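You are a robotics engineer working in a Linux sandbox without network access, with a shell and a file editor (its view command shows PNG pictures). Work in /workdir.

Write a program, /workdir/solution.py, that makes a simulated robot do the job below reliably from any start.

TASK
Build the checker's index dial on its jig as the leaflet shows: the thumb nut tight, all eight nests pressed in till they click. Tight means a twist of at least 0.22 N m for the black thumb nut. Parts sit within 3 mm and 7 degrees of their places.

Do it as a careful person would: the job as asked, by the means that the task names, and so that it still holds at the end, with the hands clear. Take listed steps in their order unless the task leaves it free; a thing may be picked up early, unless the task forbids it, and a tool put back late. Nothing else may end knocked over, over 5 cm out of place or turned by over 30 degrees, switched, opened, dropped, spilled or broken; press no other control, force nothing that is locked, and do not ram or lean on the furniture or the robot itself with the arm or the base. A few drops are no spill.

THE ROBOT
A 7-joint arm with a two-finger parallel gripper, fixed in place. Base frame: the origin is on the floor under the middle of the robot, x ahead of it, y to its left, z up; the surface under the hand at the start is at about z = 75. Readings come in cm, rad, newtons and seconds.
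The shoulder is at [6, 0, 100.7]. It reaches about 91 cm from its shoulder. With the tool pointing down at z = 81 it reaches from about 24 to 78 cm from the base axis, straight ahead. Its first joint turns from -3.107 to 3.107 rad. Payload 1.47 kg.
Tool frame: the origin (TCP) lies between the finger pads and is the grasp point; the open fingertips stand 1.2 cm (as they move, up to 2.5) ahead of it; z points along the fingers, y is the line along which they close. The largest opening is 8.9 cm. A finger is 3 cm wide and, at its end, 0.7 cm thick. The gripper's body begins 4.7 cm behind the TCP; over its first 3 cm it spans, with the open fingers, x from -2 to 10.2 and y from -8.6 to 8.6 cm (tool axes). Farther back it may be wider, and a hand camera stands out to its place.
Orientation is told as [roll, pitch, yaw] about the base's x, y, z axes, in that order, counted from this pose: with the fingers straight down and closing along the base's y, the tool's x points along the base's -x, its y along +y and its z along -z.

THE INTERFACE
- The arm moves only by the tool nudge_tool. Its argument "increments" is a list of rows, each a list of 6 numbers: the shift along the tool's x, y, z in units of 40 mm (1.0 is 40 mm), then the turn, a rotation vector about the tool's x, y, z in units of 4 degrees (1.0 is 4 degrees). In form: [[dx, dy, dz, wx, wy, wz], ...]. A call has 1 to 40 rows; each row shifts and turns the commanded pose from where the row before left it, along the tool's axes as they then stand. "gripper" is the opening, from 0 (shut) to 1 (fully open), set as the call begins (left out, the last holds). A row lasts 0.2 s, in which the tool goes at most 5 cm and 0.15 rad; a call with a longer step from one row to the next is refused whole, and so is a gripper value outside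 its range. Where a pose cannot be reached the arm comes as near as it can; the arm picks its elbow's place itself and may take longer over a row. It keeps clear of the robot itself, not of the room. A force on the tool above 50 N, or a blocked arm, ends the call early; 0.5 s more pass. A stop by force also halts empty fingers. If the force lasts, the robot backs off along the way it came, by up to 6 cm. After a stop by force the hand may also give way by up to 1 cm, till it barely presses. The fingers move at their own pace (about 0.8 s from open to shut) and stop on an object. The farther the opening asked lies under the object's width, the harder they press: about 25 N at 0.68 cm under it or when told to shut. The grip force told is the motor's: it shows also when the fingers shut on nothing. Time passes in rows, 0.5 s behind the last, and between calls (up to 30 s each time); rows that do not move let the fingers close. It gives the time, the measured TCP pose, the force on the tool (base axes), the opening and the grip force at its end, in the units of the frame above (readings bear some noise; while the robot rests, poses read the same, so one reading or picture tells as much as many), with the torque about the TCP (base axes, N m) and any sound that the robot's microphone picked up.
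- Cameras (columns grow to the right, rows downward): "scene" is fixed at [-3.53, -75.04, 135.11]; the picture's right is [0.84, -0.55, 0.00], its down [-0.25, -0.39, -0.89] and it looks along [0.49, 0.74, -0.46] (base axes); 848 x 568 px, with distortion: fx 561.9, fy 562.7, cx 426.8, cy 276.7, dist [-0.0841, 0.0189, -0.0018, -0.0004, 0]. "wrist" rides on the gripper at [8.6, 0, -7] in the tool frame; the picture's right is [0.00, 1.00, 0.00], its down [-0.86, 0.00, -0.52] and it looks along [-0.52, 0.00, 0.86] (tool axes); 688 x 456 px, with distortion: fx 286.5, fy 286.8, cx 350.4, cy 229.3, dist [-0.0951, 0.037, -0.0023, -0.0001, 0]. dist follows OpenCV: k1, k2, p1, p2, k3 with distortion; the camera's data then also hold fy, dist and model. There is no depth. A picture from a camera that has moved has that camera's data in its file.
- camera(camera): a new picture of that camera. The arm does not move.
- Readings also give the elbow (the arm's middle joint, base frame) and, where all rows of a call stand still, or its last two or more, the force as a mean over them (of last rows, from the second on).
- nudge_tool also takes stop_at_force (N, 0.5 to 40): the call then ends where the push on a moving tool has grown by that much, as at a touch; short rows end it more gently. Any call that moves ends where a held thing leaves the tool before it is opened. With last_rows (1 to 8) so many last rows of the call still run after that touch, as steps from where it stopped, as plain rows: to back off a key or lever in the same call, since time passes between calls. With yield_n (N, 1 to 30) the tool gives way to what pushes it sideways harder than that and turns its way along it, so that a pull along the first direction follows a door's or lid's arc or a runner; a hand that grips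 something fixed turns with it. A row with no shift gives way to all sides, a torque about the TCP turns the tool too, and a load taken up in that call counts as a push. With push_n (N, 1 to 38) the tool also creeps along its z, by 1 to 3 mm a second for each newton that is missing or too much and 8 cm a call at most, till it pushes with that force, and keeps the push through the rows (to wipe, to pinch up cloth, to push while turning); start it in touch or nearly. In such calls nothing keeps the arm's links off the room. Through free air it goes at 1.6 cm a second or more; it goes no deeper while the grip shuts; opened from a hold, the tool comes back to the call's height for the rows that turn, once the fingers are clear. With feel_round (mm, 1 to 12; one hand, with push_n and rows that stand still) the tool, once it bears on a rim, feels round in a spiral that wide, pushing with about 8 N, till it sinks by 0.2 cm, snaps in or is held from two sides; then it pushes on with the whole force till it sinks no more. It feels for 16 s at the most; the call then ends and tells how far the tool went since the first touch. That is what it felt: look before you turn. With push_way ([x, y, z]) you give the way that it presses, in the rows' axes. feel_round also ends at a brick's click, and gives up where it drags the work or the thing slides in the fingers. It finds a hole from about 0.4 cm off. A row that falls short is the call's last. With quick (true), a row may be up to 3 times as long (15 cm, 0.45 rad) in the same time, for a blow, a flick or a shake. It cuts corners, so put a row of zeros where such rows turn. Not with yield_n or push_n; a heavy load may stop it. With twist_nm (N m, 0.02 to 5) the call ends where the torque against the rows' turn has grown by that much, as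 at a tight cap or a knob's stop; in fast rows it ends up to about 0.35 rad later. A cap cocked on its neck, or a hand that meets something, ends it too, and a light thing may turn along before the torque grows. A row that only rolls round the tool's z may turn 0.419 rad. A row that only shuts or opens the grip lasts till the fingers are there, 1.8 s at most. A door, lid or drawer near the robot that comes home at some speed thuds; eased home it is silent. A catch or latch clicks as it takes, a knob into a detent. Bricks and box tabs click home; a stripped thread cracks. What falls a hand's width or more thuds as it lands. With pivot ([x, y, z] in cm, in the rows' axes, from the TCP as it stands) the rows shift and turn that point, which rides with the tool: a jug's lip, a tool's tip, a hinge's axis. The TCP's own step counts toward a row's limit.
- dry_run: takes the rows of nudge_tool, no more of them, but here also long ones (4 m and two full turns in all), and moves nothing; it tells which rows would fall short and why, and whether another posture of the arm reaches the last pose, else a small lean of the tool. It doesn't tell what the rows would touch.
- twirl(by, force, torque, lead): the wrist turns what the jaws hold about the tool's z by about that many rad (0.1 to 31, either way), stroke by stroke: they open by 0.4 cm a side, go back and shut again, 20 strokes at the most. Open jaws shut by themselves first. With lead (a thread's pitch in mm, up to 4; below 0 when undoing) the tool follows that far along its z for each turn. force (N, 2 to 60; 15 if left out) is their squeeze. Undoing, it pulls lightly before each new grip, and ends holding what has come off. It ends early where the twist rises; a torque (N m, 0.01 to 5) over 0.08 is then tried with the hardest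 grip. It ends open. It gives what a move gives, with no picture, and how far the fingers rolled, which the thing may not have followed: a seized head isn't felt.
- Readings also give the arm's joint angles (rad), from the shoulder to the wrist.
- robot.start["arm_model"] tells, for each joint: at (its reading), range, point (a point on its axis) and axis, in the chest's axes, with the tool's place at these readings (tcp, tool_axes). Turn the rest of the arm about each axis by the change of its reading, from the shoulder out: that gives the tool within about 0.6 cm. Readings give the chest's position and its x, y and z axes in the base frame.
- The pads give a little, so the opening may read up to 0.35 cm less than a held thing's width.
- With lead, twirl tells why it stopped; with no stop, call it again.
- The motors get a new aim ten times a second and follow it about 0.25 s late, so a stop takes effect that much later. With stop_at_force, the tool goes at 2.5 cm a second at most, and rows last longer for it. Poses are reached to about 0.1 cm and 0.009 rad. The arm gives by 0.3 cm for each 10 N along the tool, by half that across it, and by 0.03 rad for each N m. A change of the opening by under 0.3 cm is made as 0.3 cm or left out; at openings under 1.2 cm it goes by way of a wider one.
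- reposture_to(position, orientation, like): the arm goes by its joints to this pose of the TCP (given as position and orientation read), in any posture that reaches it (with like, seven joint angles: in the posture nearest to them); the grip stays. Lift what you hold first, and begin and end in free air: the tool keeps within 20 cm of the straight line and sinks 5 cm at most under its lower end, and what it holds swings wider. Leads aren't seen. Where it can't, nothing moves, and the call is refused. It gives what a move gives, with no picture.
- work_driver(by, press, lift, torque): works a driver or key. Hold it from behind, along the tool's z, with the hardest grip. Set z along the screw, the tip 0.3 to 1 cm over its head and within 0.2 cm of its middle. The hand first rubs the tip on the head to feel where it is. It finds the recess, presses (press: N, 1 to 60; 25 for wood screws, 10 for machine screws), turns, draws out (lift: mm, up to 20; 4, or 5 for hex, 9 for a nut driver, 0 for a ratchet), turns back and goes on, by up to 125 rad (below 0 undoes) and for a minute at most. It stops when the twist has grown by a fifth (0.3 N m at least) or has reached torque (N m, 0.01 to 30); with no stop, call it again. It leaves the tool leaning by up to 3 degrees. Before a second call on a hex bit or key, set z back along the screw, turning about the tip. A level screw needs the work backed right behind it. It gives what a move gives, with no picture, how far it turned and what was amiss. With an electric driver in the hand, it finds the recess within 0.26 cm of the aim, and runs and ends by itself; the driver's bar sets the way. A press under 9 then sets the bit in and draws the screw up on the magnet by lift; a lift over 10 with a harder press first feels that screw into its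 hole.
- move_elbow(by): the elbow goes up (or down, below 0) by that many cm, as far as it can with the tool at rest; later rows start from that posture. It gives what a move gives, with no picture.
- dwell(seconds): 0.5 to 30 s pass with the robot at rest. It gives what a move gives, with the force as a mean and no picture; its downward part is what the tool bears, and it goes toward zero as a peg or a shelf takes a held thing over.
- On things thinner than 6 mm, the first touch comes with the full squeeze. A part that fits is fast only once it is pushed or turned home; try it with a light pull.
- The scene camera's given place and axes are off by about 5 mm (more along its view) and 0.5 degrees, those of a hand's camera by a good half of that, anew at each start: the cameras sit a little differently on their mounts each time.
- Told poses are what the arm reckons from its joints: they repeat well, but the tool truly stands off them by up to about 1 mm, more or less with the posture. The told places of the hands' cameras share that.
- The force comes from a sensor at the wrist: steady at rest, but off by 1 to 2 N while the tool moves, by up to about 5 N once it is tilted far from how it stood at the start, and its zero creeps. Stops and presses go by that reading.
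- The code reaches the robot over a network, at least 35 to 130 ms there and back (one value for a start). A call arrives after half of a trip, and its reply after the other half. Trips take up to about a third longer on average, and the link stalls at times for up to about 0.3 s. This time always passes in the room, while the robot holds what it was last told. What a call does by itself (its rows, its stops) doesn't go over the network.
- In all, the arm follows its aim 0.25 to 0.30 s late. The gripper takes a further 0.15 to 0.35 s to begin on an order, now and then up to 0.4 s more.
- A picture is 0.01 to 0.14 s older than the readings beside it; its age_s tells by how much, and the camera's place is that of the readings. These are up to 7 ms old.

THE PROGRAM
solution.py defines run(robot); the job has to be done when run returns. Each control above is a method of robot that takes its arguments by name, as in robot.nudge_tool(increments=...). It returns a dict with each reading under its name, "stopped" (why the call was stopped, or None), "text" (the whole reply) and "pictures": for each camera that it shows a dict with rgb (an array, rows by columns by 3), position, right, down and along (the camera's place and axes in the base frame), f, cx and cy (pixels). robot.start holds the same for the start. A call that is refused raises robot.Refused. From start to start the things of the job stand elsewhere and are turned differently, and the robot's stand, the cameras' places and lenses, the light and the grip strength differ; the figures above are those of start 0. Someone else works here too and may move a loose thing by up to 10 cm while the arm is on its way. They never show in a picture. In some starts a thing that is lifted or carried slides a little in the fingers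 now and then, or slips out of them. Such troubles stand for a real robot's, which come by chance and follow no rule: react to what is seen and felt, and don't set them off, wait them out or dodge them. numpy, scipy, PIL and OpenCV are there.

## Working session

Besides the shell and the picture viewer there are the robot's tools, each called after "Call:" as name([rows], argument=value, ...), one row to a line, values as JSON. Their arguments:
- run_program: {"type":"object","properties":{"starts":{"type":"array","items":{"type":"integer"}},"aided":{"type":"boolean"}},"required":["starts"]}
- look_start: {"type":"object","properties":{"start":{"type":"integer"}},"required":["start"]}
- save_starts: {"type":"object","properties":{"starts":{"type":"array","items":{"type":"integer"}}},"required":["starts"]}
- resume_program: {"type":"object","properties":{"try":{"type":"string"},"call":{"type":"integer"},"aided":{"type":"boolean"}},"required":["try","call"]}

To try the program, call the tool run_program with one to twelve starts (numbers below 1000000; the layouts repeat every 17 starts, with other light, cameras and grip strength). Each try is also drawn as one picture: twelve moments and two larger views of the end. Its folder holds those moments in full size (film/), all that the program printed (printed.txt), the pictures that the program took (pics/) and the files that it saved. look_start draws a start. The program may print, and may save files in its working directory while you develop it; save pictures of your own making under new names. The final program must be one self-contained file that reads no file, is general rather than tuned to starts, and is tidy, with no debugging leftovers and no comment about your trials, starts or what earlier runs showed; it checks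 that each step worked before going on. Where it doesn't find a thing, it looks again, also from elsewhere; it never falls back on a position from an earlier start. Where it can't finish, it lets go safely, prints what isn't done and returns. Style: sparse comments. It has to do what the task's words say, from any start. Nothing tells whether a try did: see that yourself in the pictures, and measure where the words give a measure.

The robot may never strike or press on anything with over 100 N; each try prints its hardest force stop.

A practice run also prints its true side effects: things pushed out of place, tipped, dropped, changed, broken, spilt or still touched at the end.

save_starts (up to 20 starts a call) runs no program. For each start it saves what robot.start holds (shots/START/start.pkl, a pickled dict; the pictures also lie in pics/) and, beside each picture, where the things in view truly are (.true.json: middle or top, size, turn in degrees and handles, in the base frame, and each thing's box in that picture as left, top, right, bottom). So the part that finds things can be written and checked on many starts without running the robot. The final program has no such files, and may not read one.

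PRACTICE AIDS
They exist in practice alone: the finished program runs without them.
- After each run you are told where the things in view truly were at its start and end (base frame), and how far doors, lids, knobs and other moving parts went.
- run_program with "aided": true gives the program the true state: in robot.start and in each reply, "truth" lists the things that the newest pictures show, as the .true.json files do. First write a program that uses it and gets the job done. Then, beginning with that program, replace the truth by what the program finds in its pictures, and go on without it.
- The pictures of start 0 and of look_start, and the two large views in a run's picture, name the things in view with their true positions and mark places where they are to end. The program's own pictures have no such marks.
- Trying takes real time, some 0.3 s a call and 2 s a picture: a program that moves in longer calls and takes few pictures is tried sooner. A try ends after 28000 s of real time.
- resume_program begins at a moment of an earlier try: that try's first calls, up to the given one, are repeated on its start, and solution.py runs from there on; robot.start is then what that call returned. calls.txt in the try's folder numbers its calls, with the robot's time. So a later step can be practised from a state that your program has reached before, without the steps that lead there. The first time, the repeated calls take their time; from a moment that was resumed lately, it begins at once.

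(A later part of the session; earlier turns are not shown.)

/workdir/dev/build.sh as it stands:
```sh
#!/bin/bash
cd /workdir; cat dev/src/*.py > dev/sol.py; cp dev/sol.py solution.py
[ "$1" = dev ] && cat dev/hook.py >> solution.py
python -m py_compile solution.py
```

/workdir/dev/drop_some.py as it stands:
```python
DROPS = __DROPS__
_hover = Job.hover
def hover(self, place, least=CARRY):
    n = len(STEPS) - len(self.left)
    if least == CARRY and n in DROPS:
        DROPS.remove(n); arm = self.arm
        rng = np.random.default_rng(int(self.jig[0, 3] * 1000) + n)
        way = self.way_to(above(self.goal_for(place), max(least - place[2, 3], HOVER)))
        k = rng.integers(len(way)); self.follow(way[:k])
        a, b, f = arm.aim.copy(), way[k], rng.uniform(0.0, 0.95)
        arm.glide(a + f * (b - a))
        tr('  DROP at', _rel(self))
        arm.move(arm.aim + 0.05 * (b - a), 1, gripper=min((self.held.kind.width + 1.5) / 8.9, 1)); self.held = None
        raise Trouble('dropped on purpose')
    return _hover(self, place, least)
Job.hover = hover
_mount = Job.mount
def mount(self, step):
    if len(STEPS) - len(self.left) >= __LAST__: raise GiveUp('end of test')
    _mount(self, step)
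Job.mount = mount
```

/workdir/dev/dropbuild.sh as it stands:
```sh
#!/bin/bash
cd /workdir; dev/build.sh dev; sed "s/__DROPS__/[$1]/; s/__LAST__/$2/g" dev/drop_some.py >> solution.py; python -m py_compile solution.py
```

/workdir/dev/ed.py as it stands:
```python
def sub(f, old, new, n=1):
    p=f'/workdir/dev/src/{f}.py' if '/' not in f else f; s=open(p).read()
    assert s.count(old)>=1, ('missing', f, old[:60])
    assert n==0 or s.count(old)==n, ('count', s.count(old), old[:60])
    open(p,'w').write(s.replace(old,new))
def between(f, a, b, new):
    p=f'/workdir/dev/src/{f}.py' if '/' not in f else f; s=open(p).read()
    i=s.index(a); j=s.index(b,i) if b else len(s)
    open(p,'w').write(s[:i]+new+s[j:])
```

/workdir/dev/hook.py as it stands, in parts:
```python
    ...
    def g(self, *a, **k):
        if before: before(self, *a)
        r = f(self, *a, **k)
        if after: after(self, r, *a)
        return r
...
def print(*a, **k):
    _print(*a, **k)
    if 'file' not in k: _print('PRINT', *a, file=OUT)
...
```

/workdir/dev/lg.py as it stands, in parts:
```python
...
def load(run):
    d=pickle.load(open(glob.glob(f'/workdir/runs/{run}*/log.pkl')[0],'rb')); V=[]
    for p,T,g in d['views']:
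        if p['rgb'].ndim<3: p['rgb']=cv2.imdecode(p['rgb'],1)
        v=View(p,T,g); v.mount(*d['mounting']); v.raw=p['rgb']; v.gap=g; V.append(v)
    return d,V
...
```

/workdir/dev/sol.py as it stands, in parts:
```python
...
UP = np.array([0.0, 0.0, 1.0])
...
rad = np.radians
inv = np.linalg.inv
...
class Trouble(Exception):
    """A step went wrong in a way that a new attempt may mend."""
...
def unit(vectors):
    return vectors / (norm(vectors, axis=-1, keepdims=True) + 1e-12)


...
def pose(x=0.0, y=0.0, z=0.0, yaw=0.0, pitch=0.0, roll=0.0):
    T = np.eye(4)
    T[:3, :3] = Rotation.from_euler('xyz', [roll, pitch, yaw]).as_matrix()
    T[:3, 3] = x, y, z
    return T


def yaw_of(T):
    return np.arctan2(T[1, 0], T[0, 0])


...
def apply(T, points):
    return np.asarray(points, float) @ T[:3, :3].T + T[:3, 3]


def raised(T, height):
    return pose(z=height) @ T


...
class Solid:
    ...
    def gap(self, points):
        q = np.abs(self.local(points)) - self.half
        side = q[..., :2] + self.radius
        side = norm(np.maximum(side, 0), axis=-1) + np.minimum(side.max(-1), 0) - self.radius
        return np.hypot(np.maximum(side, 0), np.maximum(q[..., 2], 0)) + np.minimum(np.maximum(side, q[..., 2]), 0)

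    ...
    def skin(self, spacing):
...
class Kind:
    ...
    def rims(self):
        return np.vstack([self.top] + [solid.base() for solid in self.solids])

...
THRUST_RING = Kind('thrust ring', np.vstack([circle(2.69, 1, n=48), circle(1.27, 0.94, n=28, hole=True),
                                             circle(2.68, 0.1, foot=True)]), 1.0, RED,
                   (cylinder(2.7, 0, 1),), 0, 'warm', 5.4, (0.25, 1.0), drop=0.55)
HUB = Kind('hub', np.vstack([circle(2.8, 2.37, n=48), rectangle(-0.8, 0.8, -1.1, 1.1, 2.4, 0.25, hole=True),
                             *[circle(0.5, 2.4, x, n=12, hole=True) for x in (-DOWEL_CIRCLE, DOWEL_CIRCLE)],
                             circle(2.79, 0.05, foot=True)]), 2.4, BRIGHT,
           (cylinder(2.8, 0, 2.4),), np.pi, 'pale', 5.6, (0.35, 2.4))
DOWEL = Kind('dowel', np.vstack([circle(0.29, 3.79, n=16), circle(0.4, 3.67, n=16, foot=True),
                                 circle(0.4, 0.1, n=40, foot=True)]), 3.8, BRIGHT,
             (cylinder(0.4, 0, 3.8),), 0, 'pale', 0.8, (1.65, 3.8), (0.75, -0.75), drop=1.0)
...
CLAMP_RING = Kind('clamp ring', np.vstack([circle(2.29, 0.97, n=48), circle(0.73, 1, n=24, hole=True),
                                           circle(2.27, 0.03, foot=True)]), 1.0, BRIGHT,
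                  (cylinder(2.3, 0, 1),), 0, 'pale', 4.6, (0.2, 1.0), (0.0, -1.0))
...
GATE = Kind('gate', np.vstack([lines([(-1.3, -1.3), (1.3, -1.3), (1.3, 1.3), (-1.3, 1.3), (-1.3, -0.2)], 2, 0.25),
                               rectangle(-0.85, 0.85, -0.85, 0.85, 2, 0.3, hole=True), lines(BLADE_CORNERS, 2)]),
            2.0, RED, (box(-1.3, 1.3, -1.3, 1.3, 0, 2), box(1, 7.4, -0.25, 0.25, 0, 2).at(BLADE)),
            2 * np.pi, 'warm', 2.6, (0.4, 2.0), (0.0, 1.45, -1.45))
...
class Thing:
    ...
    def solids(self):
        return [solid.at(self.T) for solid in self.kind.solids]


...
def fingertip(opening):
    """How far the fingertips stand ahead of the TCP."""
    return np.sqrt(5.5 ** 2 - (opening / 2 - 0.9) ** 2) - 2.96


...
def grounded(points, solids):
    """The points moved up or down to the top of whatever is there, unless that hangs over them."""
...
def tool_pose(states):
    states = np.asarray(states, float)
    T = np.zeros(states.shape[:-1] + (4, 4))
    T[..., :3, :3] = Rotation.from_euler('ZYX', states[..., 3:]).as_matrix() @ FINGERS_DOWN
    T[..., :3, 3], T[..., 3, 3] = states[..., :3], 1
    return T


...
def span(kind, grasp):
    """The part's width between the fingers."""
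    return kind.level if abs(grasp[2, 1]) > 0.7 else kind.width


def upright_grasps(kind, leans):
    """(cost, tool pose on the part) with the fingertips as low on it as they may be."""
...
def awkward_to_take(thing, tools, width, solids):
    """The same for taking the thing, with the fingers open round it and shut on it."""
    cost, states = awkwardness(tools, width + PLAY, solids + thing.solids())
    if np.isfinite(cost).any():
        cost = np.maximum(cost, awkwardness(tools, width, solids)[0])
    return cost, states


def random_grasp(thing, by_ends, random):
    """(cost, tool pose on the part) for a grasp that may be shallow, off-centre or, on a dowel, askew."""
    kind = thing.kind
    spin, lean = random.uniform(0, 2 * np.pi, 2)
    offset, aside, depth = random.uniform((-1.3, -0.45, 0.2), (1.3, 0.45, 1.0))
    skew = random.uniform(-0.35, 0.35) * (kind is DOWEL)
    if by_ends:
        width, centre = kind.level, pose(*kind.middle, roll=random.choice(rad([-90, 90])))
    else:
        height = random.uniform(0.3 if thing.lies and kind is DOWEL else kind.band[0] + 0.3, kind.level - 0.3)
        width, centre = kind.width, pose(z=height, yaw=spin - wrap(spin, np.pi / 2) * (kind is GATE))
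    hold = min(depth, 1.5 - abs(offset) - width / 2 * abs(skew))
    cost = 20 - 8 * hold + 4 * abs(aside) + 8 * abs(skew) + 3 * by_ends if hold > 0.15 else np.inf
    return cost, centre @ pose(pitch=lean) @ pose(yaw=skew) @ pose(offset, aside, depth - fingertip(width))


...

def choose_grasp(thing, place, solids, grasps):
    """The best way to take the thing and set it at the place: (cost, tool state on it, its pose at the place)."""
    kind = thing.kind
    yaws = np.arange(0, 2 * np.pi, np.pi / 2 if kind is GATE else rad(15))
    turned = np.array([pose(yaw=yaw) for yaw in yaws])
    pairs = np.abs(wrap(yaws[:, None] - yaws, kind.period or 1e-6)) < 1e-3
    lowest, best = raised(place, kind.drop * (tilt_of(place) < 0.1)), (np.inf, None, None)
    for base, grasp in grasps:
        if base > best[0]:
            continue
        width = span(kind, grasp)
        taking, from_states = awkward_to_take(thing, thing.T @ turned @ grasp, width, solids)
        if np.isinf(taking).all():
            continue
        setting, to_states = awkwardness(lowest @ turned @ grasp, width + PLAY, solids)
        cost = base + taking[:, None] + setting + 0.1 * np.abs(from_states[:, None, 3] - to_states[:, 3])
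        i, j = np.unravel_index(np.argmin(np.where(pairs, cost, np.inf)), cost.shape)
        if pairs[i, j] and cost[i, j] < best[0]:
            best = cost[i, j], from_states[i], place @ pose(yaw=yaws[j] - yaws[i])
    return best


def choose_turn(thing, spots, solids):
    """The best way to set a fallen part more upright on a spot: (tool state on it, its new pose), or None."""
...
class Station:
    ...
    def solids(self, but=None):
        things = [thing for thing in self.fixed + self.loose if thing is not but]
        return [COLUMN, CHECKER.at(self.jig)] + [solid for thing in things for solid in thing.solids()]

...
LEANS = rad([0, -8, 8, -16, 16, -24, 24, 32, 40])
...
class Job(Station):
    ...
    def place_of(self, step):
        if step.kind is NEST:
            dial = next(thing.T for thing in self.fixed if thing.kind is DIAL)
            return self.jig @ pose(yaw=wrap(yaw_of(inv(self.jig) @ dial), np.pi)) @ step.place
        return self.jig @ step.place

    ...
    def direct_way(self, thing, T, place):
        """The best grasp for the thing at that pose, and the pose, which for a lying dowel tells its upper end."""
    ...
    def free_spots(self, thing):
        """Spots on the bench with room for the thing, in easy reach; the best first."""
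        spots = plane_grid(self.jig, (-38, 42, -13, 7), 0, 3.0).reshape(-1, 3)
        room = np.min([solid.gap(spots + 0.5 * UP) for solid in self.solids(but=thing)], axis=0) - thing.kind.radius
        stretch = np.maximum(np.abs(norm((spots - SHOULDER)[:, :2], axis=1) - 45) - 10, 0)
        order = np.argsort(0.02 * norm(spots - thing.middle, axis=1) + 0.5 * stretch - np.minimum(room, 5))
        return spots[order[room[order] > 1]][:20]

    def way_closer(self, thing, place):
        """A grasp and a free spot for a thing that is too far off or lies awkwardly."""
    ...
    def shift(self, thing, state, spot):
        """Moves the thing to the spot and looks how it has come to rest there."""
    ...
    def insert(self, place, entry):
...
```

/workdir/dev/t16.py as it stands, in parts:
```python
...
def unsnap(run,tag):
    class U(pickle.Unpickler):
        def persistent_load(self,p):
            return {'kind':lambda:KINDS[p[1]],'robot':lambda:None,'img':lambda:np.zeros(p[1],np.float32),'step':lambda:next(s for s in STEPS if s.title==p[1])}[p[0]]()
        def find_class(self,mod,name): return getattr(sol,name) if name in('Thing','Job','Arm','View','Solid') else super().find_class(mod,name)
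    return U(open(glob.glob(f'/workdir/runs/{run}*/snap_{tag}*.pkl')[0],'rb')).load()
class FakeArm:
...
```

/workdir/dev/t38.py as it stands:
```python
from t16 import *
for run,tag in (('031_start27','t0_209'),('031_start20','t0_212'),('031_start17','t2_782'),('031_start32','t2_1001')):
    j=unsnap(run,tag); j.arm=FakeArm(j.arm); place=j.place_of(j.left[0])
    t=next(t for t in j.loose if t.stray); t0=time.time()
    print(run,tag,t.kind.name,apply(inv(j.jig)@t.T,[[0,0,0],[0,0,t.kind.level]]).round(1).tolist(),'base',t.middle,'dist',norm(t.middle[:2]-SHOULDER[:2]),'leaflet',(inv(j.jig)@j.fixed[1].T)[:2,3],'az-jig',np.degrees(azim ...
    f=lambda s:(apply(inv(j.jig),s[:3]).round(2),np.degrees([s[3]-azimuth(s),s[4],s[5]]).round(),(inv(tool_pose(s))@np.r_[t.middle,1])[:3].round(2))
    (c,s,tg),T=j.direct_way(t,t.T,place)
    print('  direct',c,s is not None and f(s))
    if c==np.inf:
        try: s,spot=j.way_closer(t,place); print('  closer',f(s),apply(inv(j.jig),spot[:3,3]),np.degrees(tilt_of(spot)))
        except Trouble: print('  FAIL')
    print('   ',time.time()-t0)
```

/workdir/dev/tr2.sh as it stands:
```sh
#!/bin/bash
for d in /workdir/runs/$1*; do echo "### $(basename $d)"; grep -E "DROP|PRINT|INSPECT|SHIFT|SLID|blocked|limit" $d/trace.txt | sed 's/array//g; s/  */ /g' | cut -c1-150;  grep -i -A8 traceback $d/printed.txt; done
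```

```bash
cd /workdir/dev; python - <<'E'
from ed import *
between('e_planning','def random_grasp(','def choose_grasp(','''def random_grasp(thing, random):
    """(cost, tool pose on the part) for a grasp that may be shallow, off-centre, askew or on the part's two ends."""
    kind = thing.kind
    low = 0 if kind is DOWEL and thing.lies else kind.band[0]
    height, yaw, offset, aside, depth = random.uniform((low + 0.3, 0, -1.3, -0.45, 0.2),
                                                       (kind.level - 0.3, 2 * np.pi, 1.3, 0.45, 1.0))
    lean, roll = random.normal(0, (0.35, 0.15)) * random.integers(2, size=2)
    grasp = inv(thing.T) @ tool_pose([0, 0, 0, yaw, lean, roll])
    closing, width = grasp[:3, 1], span(kind, grasp)
    by_ends = abs(closing[2]) > 0.7
    grasp[:3, 3] = kind.middle if by_ends else height * UP
    square = unit(np.round(closing) if by_ends or kind is GATE else closing * [1, 1, 0])
    x, _, z = np.abs(square @ grasp[:3, :3])
    skew, hold = np.hypot(x, z), min(1.5 - abs(offset) - x * width / 2, depth - z * width / 2)
    firm = hold > 0.15 and skew < (0.35 if kind is DOWEL else 0.12)
    cost = 20 - 8 * hold + 4 * abs(aside) + 10 * skew + 3 * by_ends if firm else np.inf
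    return cost, grasp @ pose(offset, aside, depth - fingertip(width))


def odd_grasps(thing, solids, random):
    """The best of many random grasps, for a part in a tight spot."""
    ways = []
    for _ in range(20):
        drawn = [random_grasp(thing, random) for _ in range(2000)]
        for width in thing.kind.width, thing.kind.level:
            group = [(base, grasp) for base, grasp in drawn if base < np.inf and span(thing.kind, grasp) == width]
            if group:
                costs, _ = awkward_to_take(thing, [thing.T @ grasp for _, grasp in group], width, solids)
                ways += [(cost + way[0], way) for cost, way in zip(costs, group) if cost < np.inf]
    return [way for _, way in sorted(ways, key=lambda way: way[0])[:20]]


''')
E
./build.sh dev; python t38.py
```

```text
031_start27 t0_209 thrust ring [[2.6, -5.8, 1.0], [2.7, -6.1, 1.9]] base [ 38.888 -13.636  76.453] dist 35.602524014380954 leaflet [-15.   13.2] az-jig 67.41154472806569
  direct inf False
  closer (array([ 2.77, -6.82,  3.03]), array([24., -0.,  0.]), array([-0.86,  0.12,  1.58])) [ 13. -13.   0.] 0.0
    10.698519945144653
031_start20 t0_212 thrust ring [[-0.5, -5.9, 0.9], [-0.5, -6.2, 1.8]] base [38.772 14.543 76.34 ] dist 35.85374692672965 leaflet [-13.   11.8] az-jig 113.94264540282336
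  direct inf False
  closer (array([-0.38, -6.9 ,  2.92]), array([336.,   0.,   0.]), array([-0.86,  0.12,  1.58])) [31.  5.  0.] 8.537736462515939e-07
    9.480977535247803
031_start17 t2_782 dowel [[6.2, 6.7, 0.4], [2.5, 6.2, 0.4]] base [46.252  4.658 75.388] dist 40.52053290356014 leaflet [-12.8  10.8] az-jig 96.51548378601076
  direct inf False
  closer (array([6.24, 7.  , 2.65]), array([268.,   0.,   0.]), array([ 1.9 , -0.49,  2.27])) [19.     2.     0.692] 89.99999999999999
    5.561889886856079
031_start32 t2_1001 dowel [[-1.2, -2.7, 5.6], [1.6, -0.2, 5.7]] base [38.588 43.952 80.653] dist 54.71497573438331 leaflet [-13.6  13.2] az-jig 98.45671072296756
  direct inf False
  closer (array([ 0.46, -2.49,  7.87]), array([203.,   0.,   1.]), array([0.99, 0.29, 2.22])) [  1.    -13.      0.692] 89.99999999999999
    26.44671893119812
```

```bash
cd /workdir/dev; cat > t40.py <<'E'
from t16 import *
import os
seed=int(sys.argv[1]); rng=np.random.default_rng(seed)
runs=['029_start%d'%k for k in range(17,25)]
def lean_pose(kind):
    side=rng.integers(4); along=rng.uniform(-1,1); s=rng.uniform(1.05,1.9)*kind.radius; th=np.arcsin(1.2/s)
    edge=[pose(3.75+9*along,-4.95,0,-np.pi/2),pose(3.75+9*along,4.95,0,np.pi/2),pose(-5.93,4.5*along,0,np.pi),pose(13.45,4.5*along,0,0)][side]
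    return edge@pose(s*np.cos(th),0,0,0,th)@pose(-kind.radius,0,0,rng.uniform(0,6.3))
t_end=time.time()+520
while time.time()<t_end:
    run=rng.choice(runs); step=rng.choice([0,1,2,2,3,3,5,6,9])
    j=unsnap(run,f'{step}_'); j.arm=FakeArm(j.arm); kind=j.left[0].kind; place=j.place_of(j.left[0])
    j.loose.remove(next(t for t in j.loose if t.kind is kind)); so=j.solids()
    for _ in range(100):
        if kind in (THRUST_RING,CLAMP_RING) or kind is HUB and rng.random()<.5: T=j.jig@lean_pose(kind); how='lean'
        else:
            T=j.jig@pose(rng.uniform(-10,18),rng.uniform(-10,10),0,rng.uniform(0,6.3),np.pi/2)@pose(*-kind.middle); how='lie'
            sk=np.vstack([s.skin(.3) for s in Thing(kind,T).solids()]); g=grounded(sk*[1,1,0]+[0,0,75+rng.choice([2,9])],so)[:,2]
            if np.ptp(g)>0.01 or g[0]>82: continue
            T=raised(T,g[0]-sk[:,2].min())
        t=Thing(kind,T,True); sk=np.vstack([s.skin(.3) for s in t.solids()])
        if min(s.gap(sk).min() for s in so)>-0.08: break
    else: continue
    j.loose.append(t); t0=time.time(); res=None
    if t.lies and kind is not DOWEL:
        if choose_turn(t,j.free_spots(t),j.solids(but=t)): res='turn'
    elif j.direct_way(t,t.T,place)[0][0]<np.inf: res='direct'
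    if not res:
        try: j.way_closer(t,place); res='closer'
        except Trouble: res='FAIL'+str(len(odd_grasps(t,j.solids(but=t),rng)))
    print(res,run[-2:],step,kind.name,how,apply(inv(j.jig)@t.T,[[0,0,0],[0,0,kind.level]]).round(1).tolist(),f'{time.time()-t0:.0f}s',flush=True)
E
export OMP_NUM_THREADS=1 OPENBLAS_NUM_THREADS=1; (timeout 570 python t40.py 1 > o1.txt 2>&1 &); timeout 570 python t40.py 2 > o2.txt 2>&1; sleep 5; cat o1.txt o2.txt | awk '{print $1,$4}' | sort | uniq -c; grep -hE "FAIL|Error" o1.txt o2.txt
```

```text
      4 FAIL0 clamp
      2 FAIL0 nest
      3 FAIL0 thumb
      1 FAIL2 thumb
      3 closer clamp
     38 closer dowel
      2 closer nest
     10 closer thrust
      3 closer thumb
     12 direct clamp
     32 direct dowel
      8 direct hub
      9 direct thrust
      3 turn hub
     12 turn nest
     15 turn thumb
FAIL0 24 6 thumb nut lie [[8.8, -3.1, 3.3], [7.1, -1.6, 3.3]] 24s
FAIL0 19 6 thumb nut lie [[3.3, 2.6, 3.3], [5.5, 2.5, 3.3]] 25s
FAIL2 23 6 thumb nut lie [[0.4, 9.2, 2.1], [0.4, 7.0, 2.1]] 24s
FAIL0 23 5 clamp ring lean [[-2.6, -5.1, 1.1], [-2.6, -5.6, 2.0]] 15s
FAIL0 23 5 clamp ring lean [[-1.9, 5.7, 0.9], [-1.9, 6.1, 1.8]] 28s
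FAIL0 22 9 nest lie [[6.4, -2.1, 2.5], [6.5, -4.1, 2.5]] 33s
FAIL0 18 6 thumb nut lie [[3.4, -2.7, 3.3], [5.1, -1.4, 3.3]] 28s
FAIL0 19 5 clamp ring lean [[-3.4, -6.9, 0.6], [-3.4, -7.2, 1.6]] 15s
FAIL0 17 9 nest lie [[-4.5, -3.1, 2.5], [-3.6, -1.3, 2.5]] 29s
FAIL0 22 5 clamp ring lean [[-1.0, 5.9, 0.8], [-1.0, 6.3, 1.8]] 29s
```

```bash
cd /workdir/dev; python - <<'E'
from ed import *
between('g_job','    def way_closer(','    def shift(','''    def way_closer(self, thing, place):
        """A grasp and a free spot for a thing that is too far off or lies awkwardly."""
        kind, solids, spots = thing.kind, self.solids(but=thing), self.free_spots(thing)
        attitude, grasps = np.eye(4), odd_grasps(thing, solids, self.random)
        if thing.lies:
            attitude[:3, :3] = (pose(pitch=np.pi / 2) if kind is DOWEL else thing.T)[:3, :3]
            attitude[2, 3] = 0.3 - apply(attitude, kind.rims[:, :3])[:, 2].min()
        else:
            grasps = [*upright_grasps(kind, LEANS), *grasps]
        for spot, yaw in product(spots[::2], rad([0, 90, 180, 270])):
            cost, state, spot = choose_grasp(thing, pose(*spot, yaw_of(self.jig) + yaw) @ attitude, solids, grasps)
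            if cost < np.inf and (choose_turn(Thing(kind, spot), spots, solids) if thing.lies and kind is not DOWEL
                                  else self.direct_way(thing, spot, place)[0][0] < np.inf):
                return state, spot
        raise Trouble('there is no room for the hand')

''')
E
cd ..; dev/dropbuild.sh 0,1,2 3
```

```text
(no output)
```

Call:
run_program(starts=[17,20,27,32], aided=true)

```text
start 17: the program ran to its end; ended at 2526 s after 1568 calls; force stops 0; side effects: none; picture: runs/032_start17/film.png
truly, at the start (base frame, cm): bronze thrust ring middle [27.2, -2.9, 75.5], turned -61.0 degrees; dial hub middle [27.3, 12.1, 76.2], turned 32.0 degrees; index dial middle [31.8, 33.0, 76.1], turned -91.0 degrees; steel clamp ring middle [44.5, 21.8, 75.5], turned 93.0 degrees; steel dowel middle [44.5, -17.0, 77.4], turned -58.0 degrees; steel dowel middle [46.8, -20.7, 77.4], turned -58.0 degrees; yellow reject gate middle [58.6, -33.9, 76.0], turned 24.0 degrees; red nest middle [26.9, -15.9, 76.3], turned -91.0 degrees; red nest middle [26.8, -21.1, 76.3], turned -91.0 degrees; red nest middle [26.7, -26.3, 76.3], turned -91.0 degrees; red nest middle [26.6, -31.5, 76.3], turned -91.0 degrees; red nest middle [32.3, -16.0, 76.3], turned -91.0 degrees; red nest middle [32.2, -21.2, 76.3], turned -91.0 degrees; red nest middle [32.1, -26.4, 76.3], turned -91.0 degrees; red nest middle [32.0, -31.6, 76.3], turned -91.0 degrees; black thumb nut middle [50.4, 48.5, 76.1], turned 122.0 degrees
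truly, at the end (base frame, cm): bronze thrust ring middle [39.9, 9.0, 77.5], turned -57.0 degrees; dial hub middle [38.9, 9.3, 84.1], turned 84.0 degrees; index dial middle [31.8, 33.0, 76.1], turned -91.0 degrees; steel clamp ring middle [44.5, 21.8, 75.5], turned 93.0 degrees; steel dowel middle [44.5, -17.0, 77.4], turned -58.0 degrees; steel dowel middle [46.8, -20.7, 77.4], turned -58.0 degrees; yellow reject gate middle [58.6, -33.9, 76.0], turned 24.0 degrees; red nest middle [26.9, -15.9, 76.3], turned -91.0 degrees; red nest middle [26.8, -21.1, 76.3], turned -91.0 degrees; red nest middle [26.7, -26.3, 76.3], turned -91.0 degrees; red nest middle [26.6, -31.5, 76.3], turned -91.0 degrees; red nest middle [32.3, -16.0, 76.3], turned -91.0 degrees; red nest middle [32.2, -21.2, 76.3], turned -91.0 degrees; red nest middle [32.1, -26.4, 76.3], turned -91.0 degrees; red nest middle [32.0, -31.6, 76.3], turned -91.0 degrees; black thumb nut middle [50.4, 48.5, 76.1], turned 122.0 degrees
thrust ring on the spindle: dropped on purpose
hub on the key: dropped on purpose
hub on the key: the part is not in sight
hub on the key: the fingers did not close on the part
hub on the key: the fingers did not close on the part
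hub on the key: the part is not in sight
hub on the key: there is no clear way for the hand
hub on the key: the part is not in sight
hub on the key: the part is not in sight
Stopping: hub on the key failed again and again
Not done: hub on the key; dowel 1 in the hub; dowel 2 in the hub; dial on the dowels; clamp ring on the dial; thumb nut tight; nest 1 clicked in; nest 2 clicked in; nest 3 clicked in; nest 4 clicked in; nest 5 clicked in; nest 6 clicked in; nest 7 clicked in; nest 8 clicked in; gate on the post

start 20: the program ran to its end; ended at 2189 s after 1318 calls; force stops 0; side effects: id hub on the floor; picture: runs/032_start20/film.png
truly, at the start (base frame, cm): bronze thrust ring middle [31.9, 17.1, 75.5], turned -40.0 degrees; dial hub middle [49.8, 25.1, 76.2], turned 153.0 degrees; index dial middle [34.7, 35.5, 76.1], turned -7.0 degrees; steel clamp ring middle [50.6, 50.4, 75.5], turned -71.0 degrees; steel dowel middle [54.6, -1.9, 77.4], turned -118.0 degrees; steel dowel middle [52.5, -5.8, 77.4], turned -118.0 degrees; yellow reject gate middle [67.8, -26.3, 76.0], turned 144.0 degrees; red nest middle [32.0, -11.4, 76.3], turned -90.0 degrees; red nest middle [32.1, -16.6, 76.3], turned -90.0 degrees; red nest middle [32.1, -21.8, 76.3], turned -90.0 degrees; red nest middle [32.1, -27.0, 76.3], turned -90.0 degrees; red nest middle [37.4, -11.4, 76.3], turned -90.0 degrees; red nest middle [37.5, -16.6, 76.3], turned -90.0 degrees; red nest middle [37.5, -21.8, 76.3], turned -90.0 degrees; red nest middle [37.5, -27.0, 76.3], turned -90.0 degrees; black thumb nut middle [32.4, 51.8, 76.1], turned 151.0 degrees
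truly, at the end (base frame, cm): bronze thrust ring middle [44.8, 14.0, 77.5], turned -41.0 degrees; index dial middle [46.9, 28.1, 76.7], turned -90.0 degrees; steel clamp ring middle [50.6, 50.4, 75.5], turned -71.0 degrees; steel dowel middle [54.6, -1.9, 77.4], turned -118.0 degrees; steel dowel middle [52.5, -5.8, 77.4], turned -118.0 degrees; yellow reject gate middle [67.8, -26.3, 76.0], turned 144.0 degrees; red nest middle [32.1, -11.4, 76.3], turned -90.0 degrees; red nest middle [32.1, -16.6, 76.3], turned -90.0 degrees; red nest middle [32.1, -21.8, 76.3], turned -90.0 degrees; red nest middle [32.1, -27.0, 76.3], turned -90.0 degrees; red nest middle [37.4, -11.4, 76.3], turned -90.0 degrees; red nest middle [37.5, -16.6, 76.3], turned -90.0 degrees; red nest middle [37.5, -21.8, 76.3], turned -90.0 degrees; red nest middle [37.5, -27.0, 76.3], turned -90.0 degrees; black thumb nut middle [32.4, 51.8, 76.1], turned 151.0 degrees; leaflet middle [66.1, 27.2, 88.3], turned -89.0 degrees
thrust ring on the spindle: dropped on purpose
hub on the key: dropped on purpose
hub on the key: the fingers met something
hub on the key: the fingers met something
hub on the key: the fingers met something
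hub on the key: the part does not go in
hub on the key: the fingers met something
hub on the key: the fingers met something
hub on the key: the fingers met something
Stopping: hub on the key failed again and again
Not done: hub on the key; dowel 1 in the hub; dowel 2 in the hub; dial on the dowels; clamp ring on the dial; thumb nut tight; nest 1 clicked in; nest 2 clicked in; nest 3 clicked in; nest 4 clicked in; nest 5 clicked in; nest 6 clicked in; nest 7 clicked in; nest 8 clicked in; gate on the post

start 27: the program ran to its end; ended at 803 s after 492 calls; force stops 0; side effects: none; picture: runs/032_start27/film.png
truly, at the start (base frame, cm): bronze thrust ring middle [35.8, -18.8, 75.5], turned -144.0 degrees; dial hub middle [52.6, 17.5, 76.2], turned -90.0 degrees; index dial middle [35.4, 8.9, 76.1], turned 31.0 degrees; steel clamp ring middle [47.9, 28.2, 75.5], turned -11.0 degrees; steel dowel middle [52.9, -32.5, 77.4], turned -84.0 degrees; steel dowel middle [53.4, -36.9, 77.4], turned -84.0 degrees; yellow reject gate middle [57.3, -24.1, 76.0], turned 26.0 degrees; red nest middle [37.5, -35.4, 76.3], turned -91.0 degrees; red nest middle [37.4, -40.6, 76.3], turned -91.0 degrees; red nest middle [37.3, -45.8, 76.3], turned -91.0 degrees; red nest middle [37.1, -51.0, 76.3], turned -91.0 degrees; red nest middle [42.9, -35.5, 76.3], turned -91.0 degrees; red nest middle [42.8, -40.7, 76.3], turned -91.0 degrees; red nest middle [42.7, -45.9, 76.3], turned -91.0 degrees; red nest middle [42.5, -51.1, 76.3], turned -91.0 degrees; black thumb nut middle [32.6, 27.2, 76.1], turned 160.0 degrees
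truly, at the end (base frame, cm): bronze thrust ring middle [44.8, -10.9, 77.5], turned 62.0 degrees; dial hub middle [44.8, -11.0, 79.2], turned -90.0 degrees; index dial middle [35.4, 8.9, 76.1], turned 31.0 degrees; steel clamp ring middle [47.9, 28.2, 75.5], turned -11.0 degrees; steel dowel middle [44.8, -9.1, 79.9], turned -123.0 degrees; steel dowel middle [53.4, -36.9, 77.4], turned -84.0 degrees; yellow reject gate middle [57.3, -24.1, 76.0], turned 26.0 degrees; red nest middle [37.5, -35.4, 76.3], turned -91.0 degrees; red nest middle [37.4, -40.6, 76.3], turned -91.0 degrees; red nest middle [37.3, -45.8, 76.3], turned -91.0 degrees; red nest middle [37.1, -51.0, 76.3], turned -91.0 degrees; red nest middle [42.9, -35.5, 76.3], turned -91.0 degrees; red nest middle [42.8, -40.7, 76.3], turned -91.0 degrees; red nest middle [42.7, -45.9, 76.3], turned -91.0 degrees; red nest middle [42.5, -51.1, 76.3], turned -91.0 degrees; black thumb nut middle [32.6, 27.2, 76.1], turned 160.0 degrees
thrust ring on the spindle: dropped on purpose
hub on the key: dropped on purpose
dowel 1 in the hub: dropped on purpose
Stopping: end of test
Not done: dowel 2 in the hub; dial on the dowels; clamp ring on the dial; thumb nut tight; nest 1 clicked in; nest 2 clicked in; nest 3 clicked in; nest 4 clicked in; nest 5 clicked in; nest 6 clicked in; nest 7 clicked in; nest 8 clicked in; gate on the post

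start 32: the program ran to its end; ended at 743 s after 409 calls; force stops 0; side effects: none; picture: runs/032_start32/film.png
truly, at the start (base frame, cm): bronze thrust ring middle [33.9, 52.7, 75.5], turned -25.0 degrees; dial hub middle [32.3, 63.8, 76.2], turned -133.0 degrees; index dial middle [17.4, 56.8, 76.1], turned -49.0 degrees; steel clamp ring middle [19.4, 81.2, 75.5], turned 84.0 degrees; steel dowel middle [59.9, 29.8, 77.4], turned -45.0 degrees; steel dowel middle [63.0, 26.7, 77.4], turned -45.0 degrees; yellow reject gate middle [76.9, 25.2, 76.0], turned -157.0 degrees; red nest middle [49.5, 19.7, 76.3], turned -50.0 degrees; red nest middle [52.9, 15.7, 76.3], turned -50.0 degrees; red nest middle [56.2, 11.7, 76.3], turned -50.0 degrees; red nest middle [59.5, 7.7, 76.3], turned -50.0 degrees; red nest middle [53.7, 23.2, 76.3], turned -50.0 degrees; red nest middle [57.0, 19.2, 76.3], turned -50.0 degrees; red nest middle [60.3, 15.2, 76.3], turned -50.0 degrees; red nest middle [63.7, 11.2, 76.3], turned -50.0 degrees; black thumb nut middle [10.2, 71.8, 76.1], turned -111.0 degrees
truly, at the end (base frame, cm): bronze thrust ring middle [39.5, 45.1, 77.5], turned -32.0 degrees; dial hub middle [39.5, 45.1, 79.2], turned -46.0 degrees; index dial middle [17.4, 56.8, 76.1], turned -49.0 degrees; steel clamp ring middle [19.4, 81.2, 75.5], turned 84.0 degrees; steel dowel middle [38.1, 46.5, 79.9], turned 169.0 degrees; steel dowel middle [63.0, 26.7, 77.4], turned -45.0 degrees; yellow reject gate middle [76.9, 25.2, 76.0], turned -157.0 degrees; red nest middle [49.5, 19.7, 76.3], turned -50.0 degrees; red nest middle [52.9, 15.7, 76.3], turned -50.0 degrees; red nest middle [56.2, 11.7, 76.3], turned -50.0 degrees;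 red nest middle [59.5, 7.7, 76.3], turned -50.0 degrees; red nest middle [53.7, 23.2, 76.3], turned -50.0 degrees; red nest middle [57.0, 19.2, 76.3], turned -50.0 degrees; red nest middle [60.3, 15.2, 76.3], turned -50.0 degrees; red nest middle [63.7, 11.2, 76.3], turned -50.0 degrees; black thumb nut middle [10.2, 71.8, 76.1], turned -111.0 degrees
thrust ring on the spindle: dropped on purpose
hub on the key: dropped on purpose
dowel 1 in the hub: dropped on purpose
Stopping: end of test
Not done: dowel 2 in the hub; dial on the dowels; clamp ring on the dial; thumb nut tight; nest 1 clicked in; nest 2 clicked in; nest 3 clicked in; nest 4 clicked in; nest 5 clicked in; nest 6 clicked in; nest 7 clicked in; nest 8 clicked in; gate on the post
```

```bash
cd /workdir; for s in 17 20; do echo "#### $s"; grep -vE "^survey|fit sight|fit seen_at" runs/032_start$s/trace.txt | sed 's/array//g; s/  */ /g' | cut -c1-190 | head -90; done
```

```text
#### 17
jig [39.79 9.02] -89.9 [-0.17 0.16 0.44 0.19 0.13 -0.1 ] [([-12.8, 10.8]), ([28. , 13.2])]
== thrust ring on the spindle t=81.4
 pick [ 11.88 -12.57 0. ] turn [278. -0.]
 fit pick #14 thrust ring 0.92 [ 0.01 -0.01 0. ] [0. 0. 0.]
 held [-0.03 0. 2.53] 5.4
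 DROP at [ 3.41 -3.67 11.22]
 ! 132.3 thud gap 6.84
PRINT thrust ring on the spindle: dropped on purpose
 PUT BACK 132.3 None 6.84
 INSPECT #32 thrust ring 0.66 (([ 3.3 , -6.93, 1.17]), 15, True) ('bronze thrust ring', ([ 0.03, -0.01, 0.03]), 15)
== thrust ring on the spindle t=305.9
 SHIFT to [40. 5. 0.] tilt [15. 0.]
 pick [ 3.29 -6.8 0.68] turn [167. 0.]
 held [ 0.45 -0.01 1.93] 5.36
 hand #35 0.84 kept [-0.1 0.05 0.02] [-0. -0.3 -0. ] err [ 0.08 0.01 -0.05] tilt 1
 release [40.02 4.99 0.59] [-0.6, 0.2, 0.8]
 INSPECT #36 thrust ring 0.76 (([40.02, 5.06, 0.5 ]), 0, False) ('bronze thrust ring', ([0.02, 0. , 0. ]), 0)
 pick [40.02 5.06 0. ] turn [221. -0.]
 fit pick #40 thrust ring 0.92 [ 0.02 -0.06 0. ] [0. 0. 0.]
 held [0.04 0. 2.55] 5.4
 hand #41 0.89 kept [-0.02 0.02 -0. ] [ 0. -0.8 0. ] err [-0.06 0.01 -0.02] tilt 1
 release [-0. 0.09 2.54] [-0.2, 0.1, -0.8]
== hub on the key t=417.2
 pick [ -3.11 -12.42 0. ] turn [183. -0.]
 fit pick #44 hub 0.73 [0.02 0.01 0. ] [0. 0. 0.4]
 held [-0.04 0. 2.57] 5.6
 DROP at [-0.34 -1.39 12.37]
PRINT hub on the key: dropped on purpose
 PUT BACK 434.8 None 7.16
 INSPECT #63 hub 0.00 None None
 INSPECT #66 hub 0.29 (([-20.35, -13.57, 3.98]), 78, True) ('index dial', ([ 5.6 , 3.65, -2.88]), 0)
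 INSPECT #69 hub 0.00 (([19.96, 30.27, 2.82]), 78, True) ('steel dowel', ([-23.27, -9.79, -0.42]), 0)
 INSPECT #72 hub 0.24 (([-30.5 , -6.68, 3.17]), 74, True) ('index dial', ([-1.28, -6.51, -2.07]), 0)
 INSPECT #75 hub 0.00 (([-17.97, -0.78, 3.83]), 84, True) ('steel clamp ring', ([ 5.51, -5.18, -3.33]), 0)
== hub on the key t=742.9
PRINT hub on the key: the part is not in sight
 PUT BACK 742.9 None 8.83
 INSPECT #96 hub 0.28 (([-19.72, -2.87, 3.4 ]), 77, True) ('index dial', ([-5.1 , 4.27, -2.3 ]), 0)
 INSPECT #99 hub 0.35 (([ 0.25, -3.27, 3.88]), 79, True) ('bronze thrust ring', ([ 3.38, 0.23, -1.38]), 0)
 INSPECT #102 hub 0.27 (([-28.14, -11.72, 4.06]), 62, True) ('index dial', ([ 3.75, -4.14, -2.96]), 0)
 INSPECT #105 hub 0.21 (([-24.03, -7.91, 3.28]), 4, True) ('index dial', ([-0.06, -0.04, -2.18]), 0)
 INSPECT #108 hub 0.25 (([-17.21, -9.09, 3.04]), 79, True) ('index dial', ([ 1.12, 6.78, -1.94]), 0)
== hub on the key t=1049.2
 SHIFT to [39.85 4.91 1.36] tilt [79. 29.]
 pick [ 0.24 -2.1 3.65] turn [344. 0.]
PRINT hub on the key: the fingers did not close on the part
 PUT BACK 1078.5 None 4.77
 INSPECT #128 hub 0.00 (([-15.23, 8.04, 3.33]), 65, True) ('steel clamp ring', ([-3.32, -2.45, -2.83]), 0)
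 INSPECT #131 hub 0.25 (([-27.96, -12.06, 3.79]), 63, True) ('index dial', ([ 4.1 , -3.96, -2.69]), 0)
 INSPECT #134 hub 0.29 (([-23.86, -14.75, 3.95]), 80, True) ('index dial', ([ 6.78, 0.14, -2.85]), 0)
 INSPECT #137 hub 0.29 (([-21.24, -1.92, 3.6 ]), 77, True) ('index dial', ([-6.05, 2.75, -2.5 ]), 0)
 INSPECT #140 hub 0.36 (([-0.24, -3.19, 4.35]), 79, True) ('bronze thrust ring', ([ 3.3 , -0.25, -1.85]), 0)
== hub on the key t=1334.3
 SHIFT to [40. 5.6 0.45] tilt [79. 9.]
 pick [-0.26 -2.01 4.13] turn [354. -29.]
PRINT hub on the key: the fingers did not close on the part
 PUT BACK 1352.1 None 4.71
 INSPECT #161 hub 0.00 (([-24.83, -0.63, 3.07]), 89, True) ('index dial', ([-7.33, -0.84, -1.97]), 0)
 INSPECT #164 hub 0.22 (([-18.4 , -6.24, 3.73]), 65, True) ('index dial', ([-1.73, 5.59, -2.63]), 0)
 INSPECT #167 hub 0.00 (([-23.13, -15.23, 3.41]), 88, True) ('index dial', ([ 7.26, 0.86, -2.31]), 0)
 INSPECT #170 hub 0.27 (([-30.43, -9.61, 3.1 ]), 74, True) ('index dial', ([ 1.65, -6.44, -2. ]), 0)
== hub on the key t=1616.0
PRINT hub on the key: the part is not in sight
 PUT BACK 1616.0 None 8.87
 INSPECT #182 hub 0.00 (([21.65, 25.37, 3.56]), 60, True) ('steel dowel', ([-18.38, -8.09, -1.16]), 0)
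 INSPECT #194 hub 0.00 None None
 INSPECT #197 hub 0.00 (([-29.76, -18.1 , 2.93]), 63, True) ('index dial', ([10.14, -5.76, -1.83]), 0)
 INSPECT #200 hub 0.30 (([-21.22, -14.17, 3.49]), 74, True) ('index dial', ([ 6.2 , 2.77, -2.39]), 0)
 INSPECT #203 hub 0.24 (([-24.42, -1.13, 3.58]), 78, True) ('index dial', ([-6.84, -0.43, -2.48]), 0)
 INSPECT #206 hub 0.00 (([37.12, 15.79, 2.7 ]), 89, True) ('yellow reject gate', ([ 2.98, -5.81, -1.7 ]), 0)
== hub on the key t=1971.0
 pick [22.59 23.05 0. ] turn [230. -16.]
PRINT hub on the key: there is no clear way for the hand
 PUT BACK 1977.1 None 6.8
 INSPECT #229 hub 0.00 (([-14.41, -7.49, 3.82]), 87, True) ('index dial', ([-0.48, 9.58, -2.72]), 0)
 INSPECT #232 hub 0.00 (([-16.53, -7.05, 3.87]), 87, True) ('index dial', ([-0.92, 7.46, -2.77]), 0)
 INSPECT #235 hub 0.23 (([-23.49, -9.48, 5.13]), 88, True) ('index dial', ([ 1.51, 0.51, -4.03]), 0)
== hub on the key t=2225.8
PRINT hub on the key: the part is not in sight
 PUT BACK 2225.8 None 8.87
 INSPECT #257 hub 0.28 (([-23.8 , -14.85, 3.92]), 80, True) ('index dial', ([ 6.88, 0.19, -2.82]), 0)
 INSPECT #260 hub 0.28 (([-22.47, -1.68, 3.62]), 74, True) ('index dial', ([-6.29, 1.52, -2.52]), 0)
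 INSPECT #263 hub 0.28 (([-26.34, -14.36, 3.92]), 73, True) ('index dial', ([ 6.4 , -2.34, -2.82]), 0)
 INSPECT #266 hub 0.00 (([-13.72, 9.56, 2.7 ]), 87, True) ('steel clamp ring', ([-4.83, -0.95, -2.2 ]), 0)
 INSPECT #269 hub 0.00 (([-1.44, -4.25, 4.02]), 88, True) ('bronze thrust ring', ([ 4.36, -1.45, -1.52]), 0)
== hub on the key t=2518.4
PRINT hub on the key: the part is not in sight
PRINT Stopping: hub on the key failed again and again
 PUT BACK 2518.4 None 8.87
PRINT Not done: hub on the key; dowel 1 in the hub; dowel 2 in the hub; dial on the dowels; clamp ring on the dial; thumb nut tight; nest 1 clicked in; nest 2 clicked in; nest 3 clicked in; 
#### 20
jig [44.81 14.05] -89.9 [ 0.09 -0.1 0.66 -0.37 -0.14 0.4 ] [([-13. , 11.8]), ([28. , 13.4])]
== thrust ring on the spindle t=62.5
 pick [ -3.08 -12.85 0. ] turn [237. -0.]
 fit pick #14 thrust ring 0.89 [0.03 0.03 0. ] [0. 0. 0.]
 held [0.02 0. 2.52] 5.33
 DROP at [-0.14 -0.98 12.54]
PRINT thrust ring on the spindle: dropped on purpose
 PUT BACK 114.5 None 6.84
== hub on the key t=116.2
 pick [-11.07 5.02 0. ] turn [214. -0.]
 fit pick #17 hub 0.78 [ 0.08 -0.03 0. ] [0. 0. 0.]
 held [-0.03 0. 2.56] 5.62
 DROP at [-5.6 2.53 9.98]
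PRINT hub on the key: dropped on purpose
 PUT BACK 131.6 None 7.09
 ! 134.9 thud, thud gap 8.28
 INSPECT #34 hub 0.30 (([-18.43, -15.96, 3.82]), 77, True) ('index dial', ([ 5.87, 3.05, -2.72]), 0)
 INSPECT #37 hub 0.26 (([-24.62, -4.39, 3.61]), 75, True) ('index dial', ([-5.69, -3.16, -2.51]), 0)
 INSPECT #40 hub 0.00 (([-26.3 , -14.09, 3.88]), 71, True) ('index dial', ([ 4.01, -4.83, -2.78]), 0)
 INSPECT #43 hub 0.00 (([31.44, 24.41, 3.16]), 85, True) ('yellow reject gate', ([-1.46, -8.94, -2.16]), 0)
 INSPECT #46 hub 0.56 (([-21.51, -10.1 , 0.96]), 1, True) ('index dial', ([ 0.02, -0.04, 0.14]), 0)
== hub on the key t=424.3
 SHIFT to [31. 5. 0.] tilt [1. 0.]
 pick [-21.52 -10.12 -0.24] turn [139. 0.]
 held [ 0.08 -0.01 3.44] 5.51
 hand #49 0.31 kept [-0.06 0.01 0. ] [-0. 1.3 0.3] err [ 0.11 -0.05 -0.16] tilt 1
 release [31.13 4.61 1.12] [-0.2, -0.1, -2.3]
 INSPECT #50 hub 0.51 (([31.05, 4.61, 1.57]), 8, True) ('index dial', ([ 0.03, -0. , 0.23]), 5)
 pick [30.98 4.45 0.38] turn [154. -8.]
PRINT hub on the key: the fingers met something
 PUT BACK 509.5 None 6.77
 INSPECT #72 hub 0.49 (([30.99, 4.55, 1.69]), 10, True) ('index dial', ([ 0.09, -0.06, 0.11]), 5)
== hub on the key t=690.5
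 pick [30.89 4.38 0.5 ] turn [154. -9.]
PRINT hub on the key: the fingers met something
 PUT BACK 708.6 None 6.8
 INSPECT #94 hub 0.44 (([31.15, 4.89, 1.92]), 3, True) ('index dial', ([-0.25, 0. , -0.12]), 5)
== hub on the key t=882.7
 pick [31.21 4.89 0.72] turn [153. 2.]
PRINT hub on the key: the fingers met something
 PUT BACK 900.0 None 6.8
 INSPECT #106 hub 0.00 (([ 41.75, -14.88, 4.05]), 79, True) ('red nest', ([ 2.11, 0.62, -2.75]), 0)
 INSPECT #118 hub 0.32 (([30.79, 4.76, 2.61]), 14, True) ('index dial', ([-0.01, -0.36, -0.81]), 5)
 INSPECT #121 hub 0.00 None None
 INSPECT #124 hub 0.00 (([39.96, 1.44, 3.39]), 81, True) ('red nest', ([-8.81, -1.09, -2.09]), 0)
 INSPECT #127 hub 0.00 None None
 INSPECT #130 hub 0.27 (([25.1 , 6.59, 3.68]), 64, True) ('steel dowel', ([ 1.07, 5.25, -1.28]), 0)
== hub on the key t=1328.6
 pick [30.5 4.78 1.45] turn [105. -14.]
 held [-0.06 -0. 2.83] 5.51
 hand #133 0.37 kept [-0.17 -0.06 -0.07] [-0.2 -6.7 1.8] err [0.57 0.15 0.83] tilt 15
 caught [ 0.01 0.08 10.1 ]
 ! 1362.9 None stopped in row 3: it sank and bears again, or is held from t [-0.4, 0.12, -4.29] gap 5.51
 felt 14 [-0.15 -0.28 5.81] [0.6, 0.3, -1.8]
 caught [-0.16 -0.27 5.81]
 ! 1371.6 None stopped in row 3: it sank and bears again, or is held from t [-0.13, -0.05, -0.01] gap 5.51
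 felt 14 [-0.14 -0.34 5.79] [1.0, 0.6, -1.7]
 hand #134 0.51 SLID [0.17 0.02 0.85] [-0.2 -1.3 -6.8] err [ 0.2 0. -0.28] tilt 1
 caught [-0.01 0. 8.06]
 ! 1386.7 None stopped in row 3: it sank and bears again, or is held from t [-0.17, 0.01, -3.12] gap 5.51
 felt 14 [-0.06 -0.09 4.94] [0.3, 0.0, -1.4]
 caught [-0.09 -0.08 4.94]
 ! 1395.2 None stopped in row 3: it sank and bears again, or is held from t [-0.1, -0.08, -0.01] gap 5.51
 felt 14 [-0.02 -0.13 4.9 ] [0.5, 0.8, -1.4]
 hand #135 0.50 kept [-0.04 0.03 -0.08] [-0.1 -1. -0. ] err [ 0.12 0.01 -0.24] tilt 1
 caught [0.04 0.05 8.14]
 ! 1410.1 None stopped in row 3: it sank and bears again, or is held from t [-0.18, 0.1, -3.16] gap 5.51
 felt 14 [-0.03 -0. 4.95] [0.5, 0.0, -2.1]
 caught [-0.05 -0.03 4.95]
 ! 1418.9 None stopped in row 3: it sank and bears again, or is held from t [-0.11, -0.07, -0.01] gap 5.51
 felt 14 [ 0.02 -0.09 4.94] [0.2, 0.7, -1.1]
PRINT hub on the key: the part does not go in
 PUT BACK 1422.3 [ 0. -0.05 13.18] 5.51
 release [30.41 4.67 3.63] [-2.9, 0.7, -1.2]
 INSPECT #145 hub 0.00 (([37.2 , 19.22, 4.92]), 87, True) ('yellow reject gate', ([ 3.72, -3.17, -3.92]), 0)
 INSPECT #158 hub 0.50 (([30.64, 4.27, 1.69]), 7, True) ('index dial', ([-0.03, -0.01, 0.21]), 5)
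== hub on the key t=1670.9
 pick [30.64 4.13 0.49] turn [29. 7.]
PRINT hub on the key: the fingers met something
 PUT BACK 1686.8 None 6.77
 INSPECT #180 hub 0.51 (([30.67, 4.33, 1.71]), 5, True) ('index dial', ([-0.08, -0.08, 0.19]), 5)
== hub on the key t=1894.2
 SHIFT to [-14. 2. 0.] tilt [5. 0.]
 pick [30.7 4.22 0.52] turn [36. 0.]
 held [0.44 0. 3.4 ] 5.51
 hand #183 0.40 kept [ 0.01 0. -0. ] [0. 1.1 0.4] err [ 0.08 -0. -0.14] tilt 1
 release [-13.98 1.99 0.41] [0.7, 0.5, -1.4]
 INSPECT #184 hub 0.52 (([-13.93, 2.05, 1.5 ]), 5, True) ('index dial', ([-0.04, 0.02, 0.2 ]), 4)
 pick [-13.87 1.98 0.31] turn [190. -5.]
PRINT hub on the key: the fingers met something
```

```bash
cd /workdir/dev; python - <<'E'
import sys; sys.path.insert(0,'/workdir/dev')
from t16 import *
d,V=load('032_start17')
for k in range(45,63):
    print(k,[(apply(inv(d['jig']),t['centre']).round(2),t['tilt'],t['size']) for t in d['truth'][k] or [] if 'hub' in t['name']])
ims=[v.raw[...,::-1] for v in V[57:63]]
cv2.imwrite('/workdir/dev/o.png',np.vstack([np.hstack(ims[:3]),np.hstack(ims[3:])]))
E
```

```text
45 [(array([-0.28, -0.89,  9.1 ]), 55, [5.6, 5.6, 2.4])]
46 [(array([-0.28, -0.89,  9.1 ]), 55, [5.6, 5.6, 2.4])]
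47 [(array([-0.28, -0.89,  9.1 ]), 55, [5.6, 5.6, 2.4])]
48 [(array([-0.28, -0.89,  9.1 ]), 55, [5.6, 5.6, 2.4])]
49 [(array([-0.28, -0.89,  9.1 ]), 55, [5.6, 5.6, 2.4])]
50 [(array([-0.28, -0.89,  9.1 ]), 55, [5.6, 5.6, 2.4])]
51 [(array([-0.28, -0.89,  9.1 ]), 55, [5.6, 5.6, 2.4])]
52 [(array([-0.28, -0.89,  9.1 ]), 55, [5.6, 5.6, 2.4])]
53 [(array([-0.28, -0.89,  9.1 ]), 55, [5.6, 5.6, 2.4])]
54 [(array([-0.28, -0.89,  9.1 ]), 55, [5.6, 5.6, 2.4])]
55 [(array([-0.28, -0.89,  9.1 ]), 55, [5.6, 5.6, 2.4])]
56 [(array([-0.28, -0.89,  9.1 ]), 55, [5.6, 5.6, 2.4])]
57 [(array([-0.28, -0.89,  9.1 ]), 55, [5.6, 5.6, 2.4])]
58 [(array([-0.28, -0.89,  9.1 ]), 55, [5.6, 5.6, 2.4])]
59 [(array([-0.28, -0.89,  9.1 ]), 55, [5.6, 5.6, 2.4])]
60 [(array([-0.28, -0.89,  9.1 ]), 55, [5.6, 5.6, 2.4])]
61 [(array([-0.28, -0.89,  9.1 ]), 55, [5.6, 5.6, 2.4])]
62 [(array([-0.28, -0.89,  9.1 ]), 55, [5.6, 5.6, 2.4])]
```

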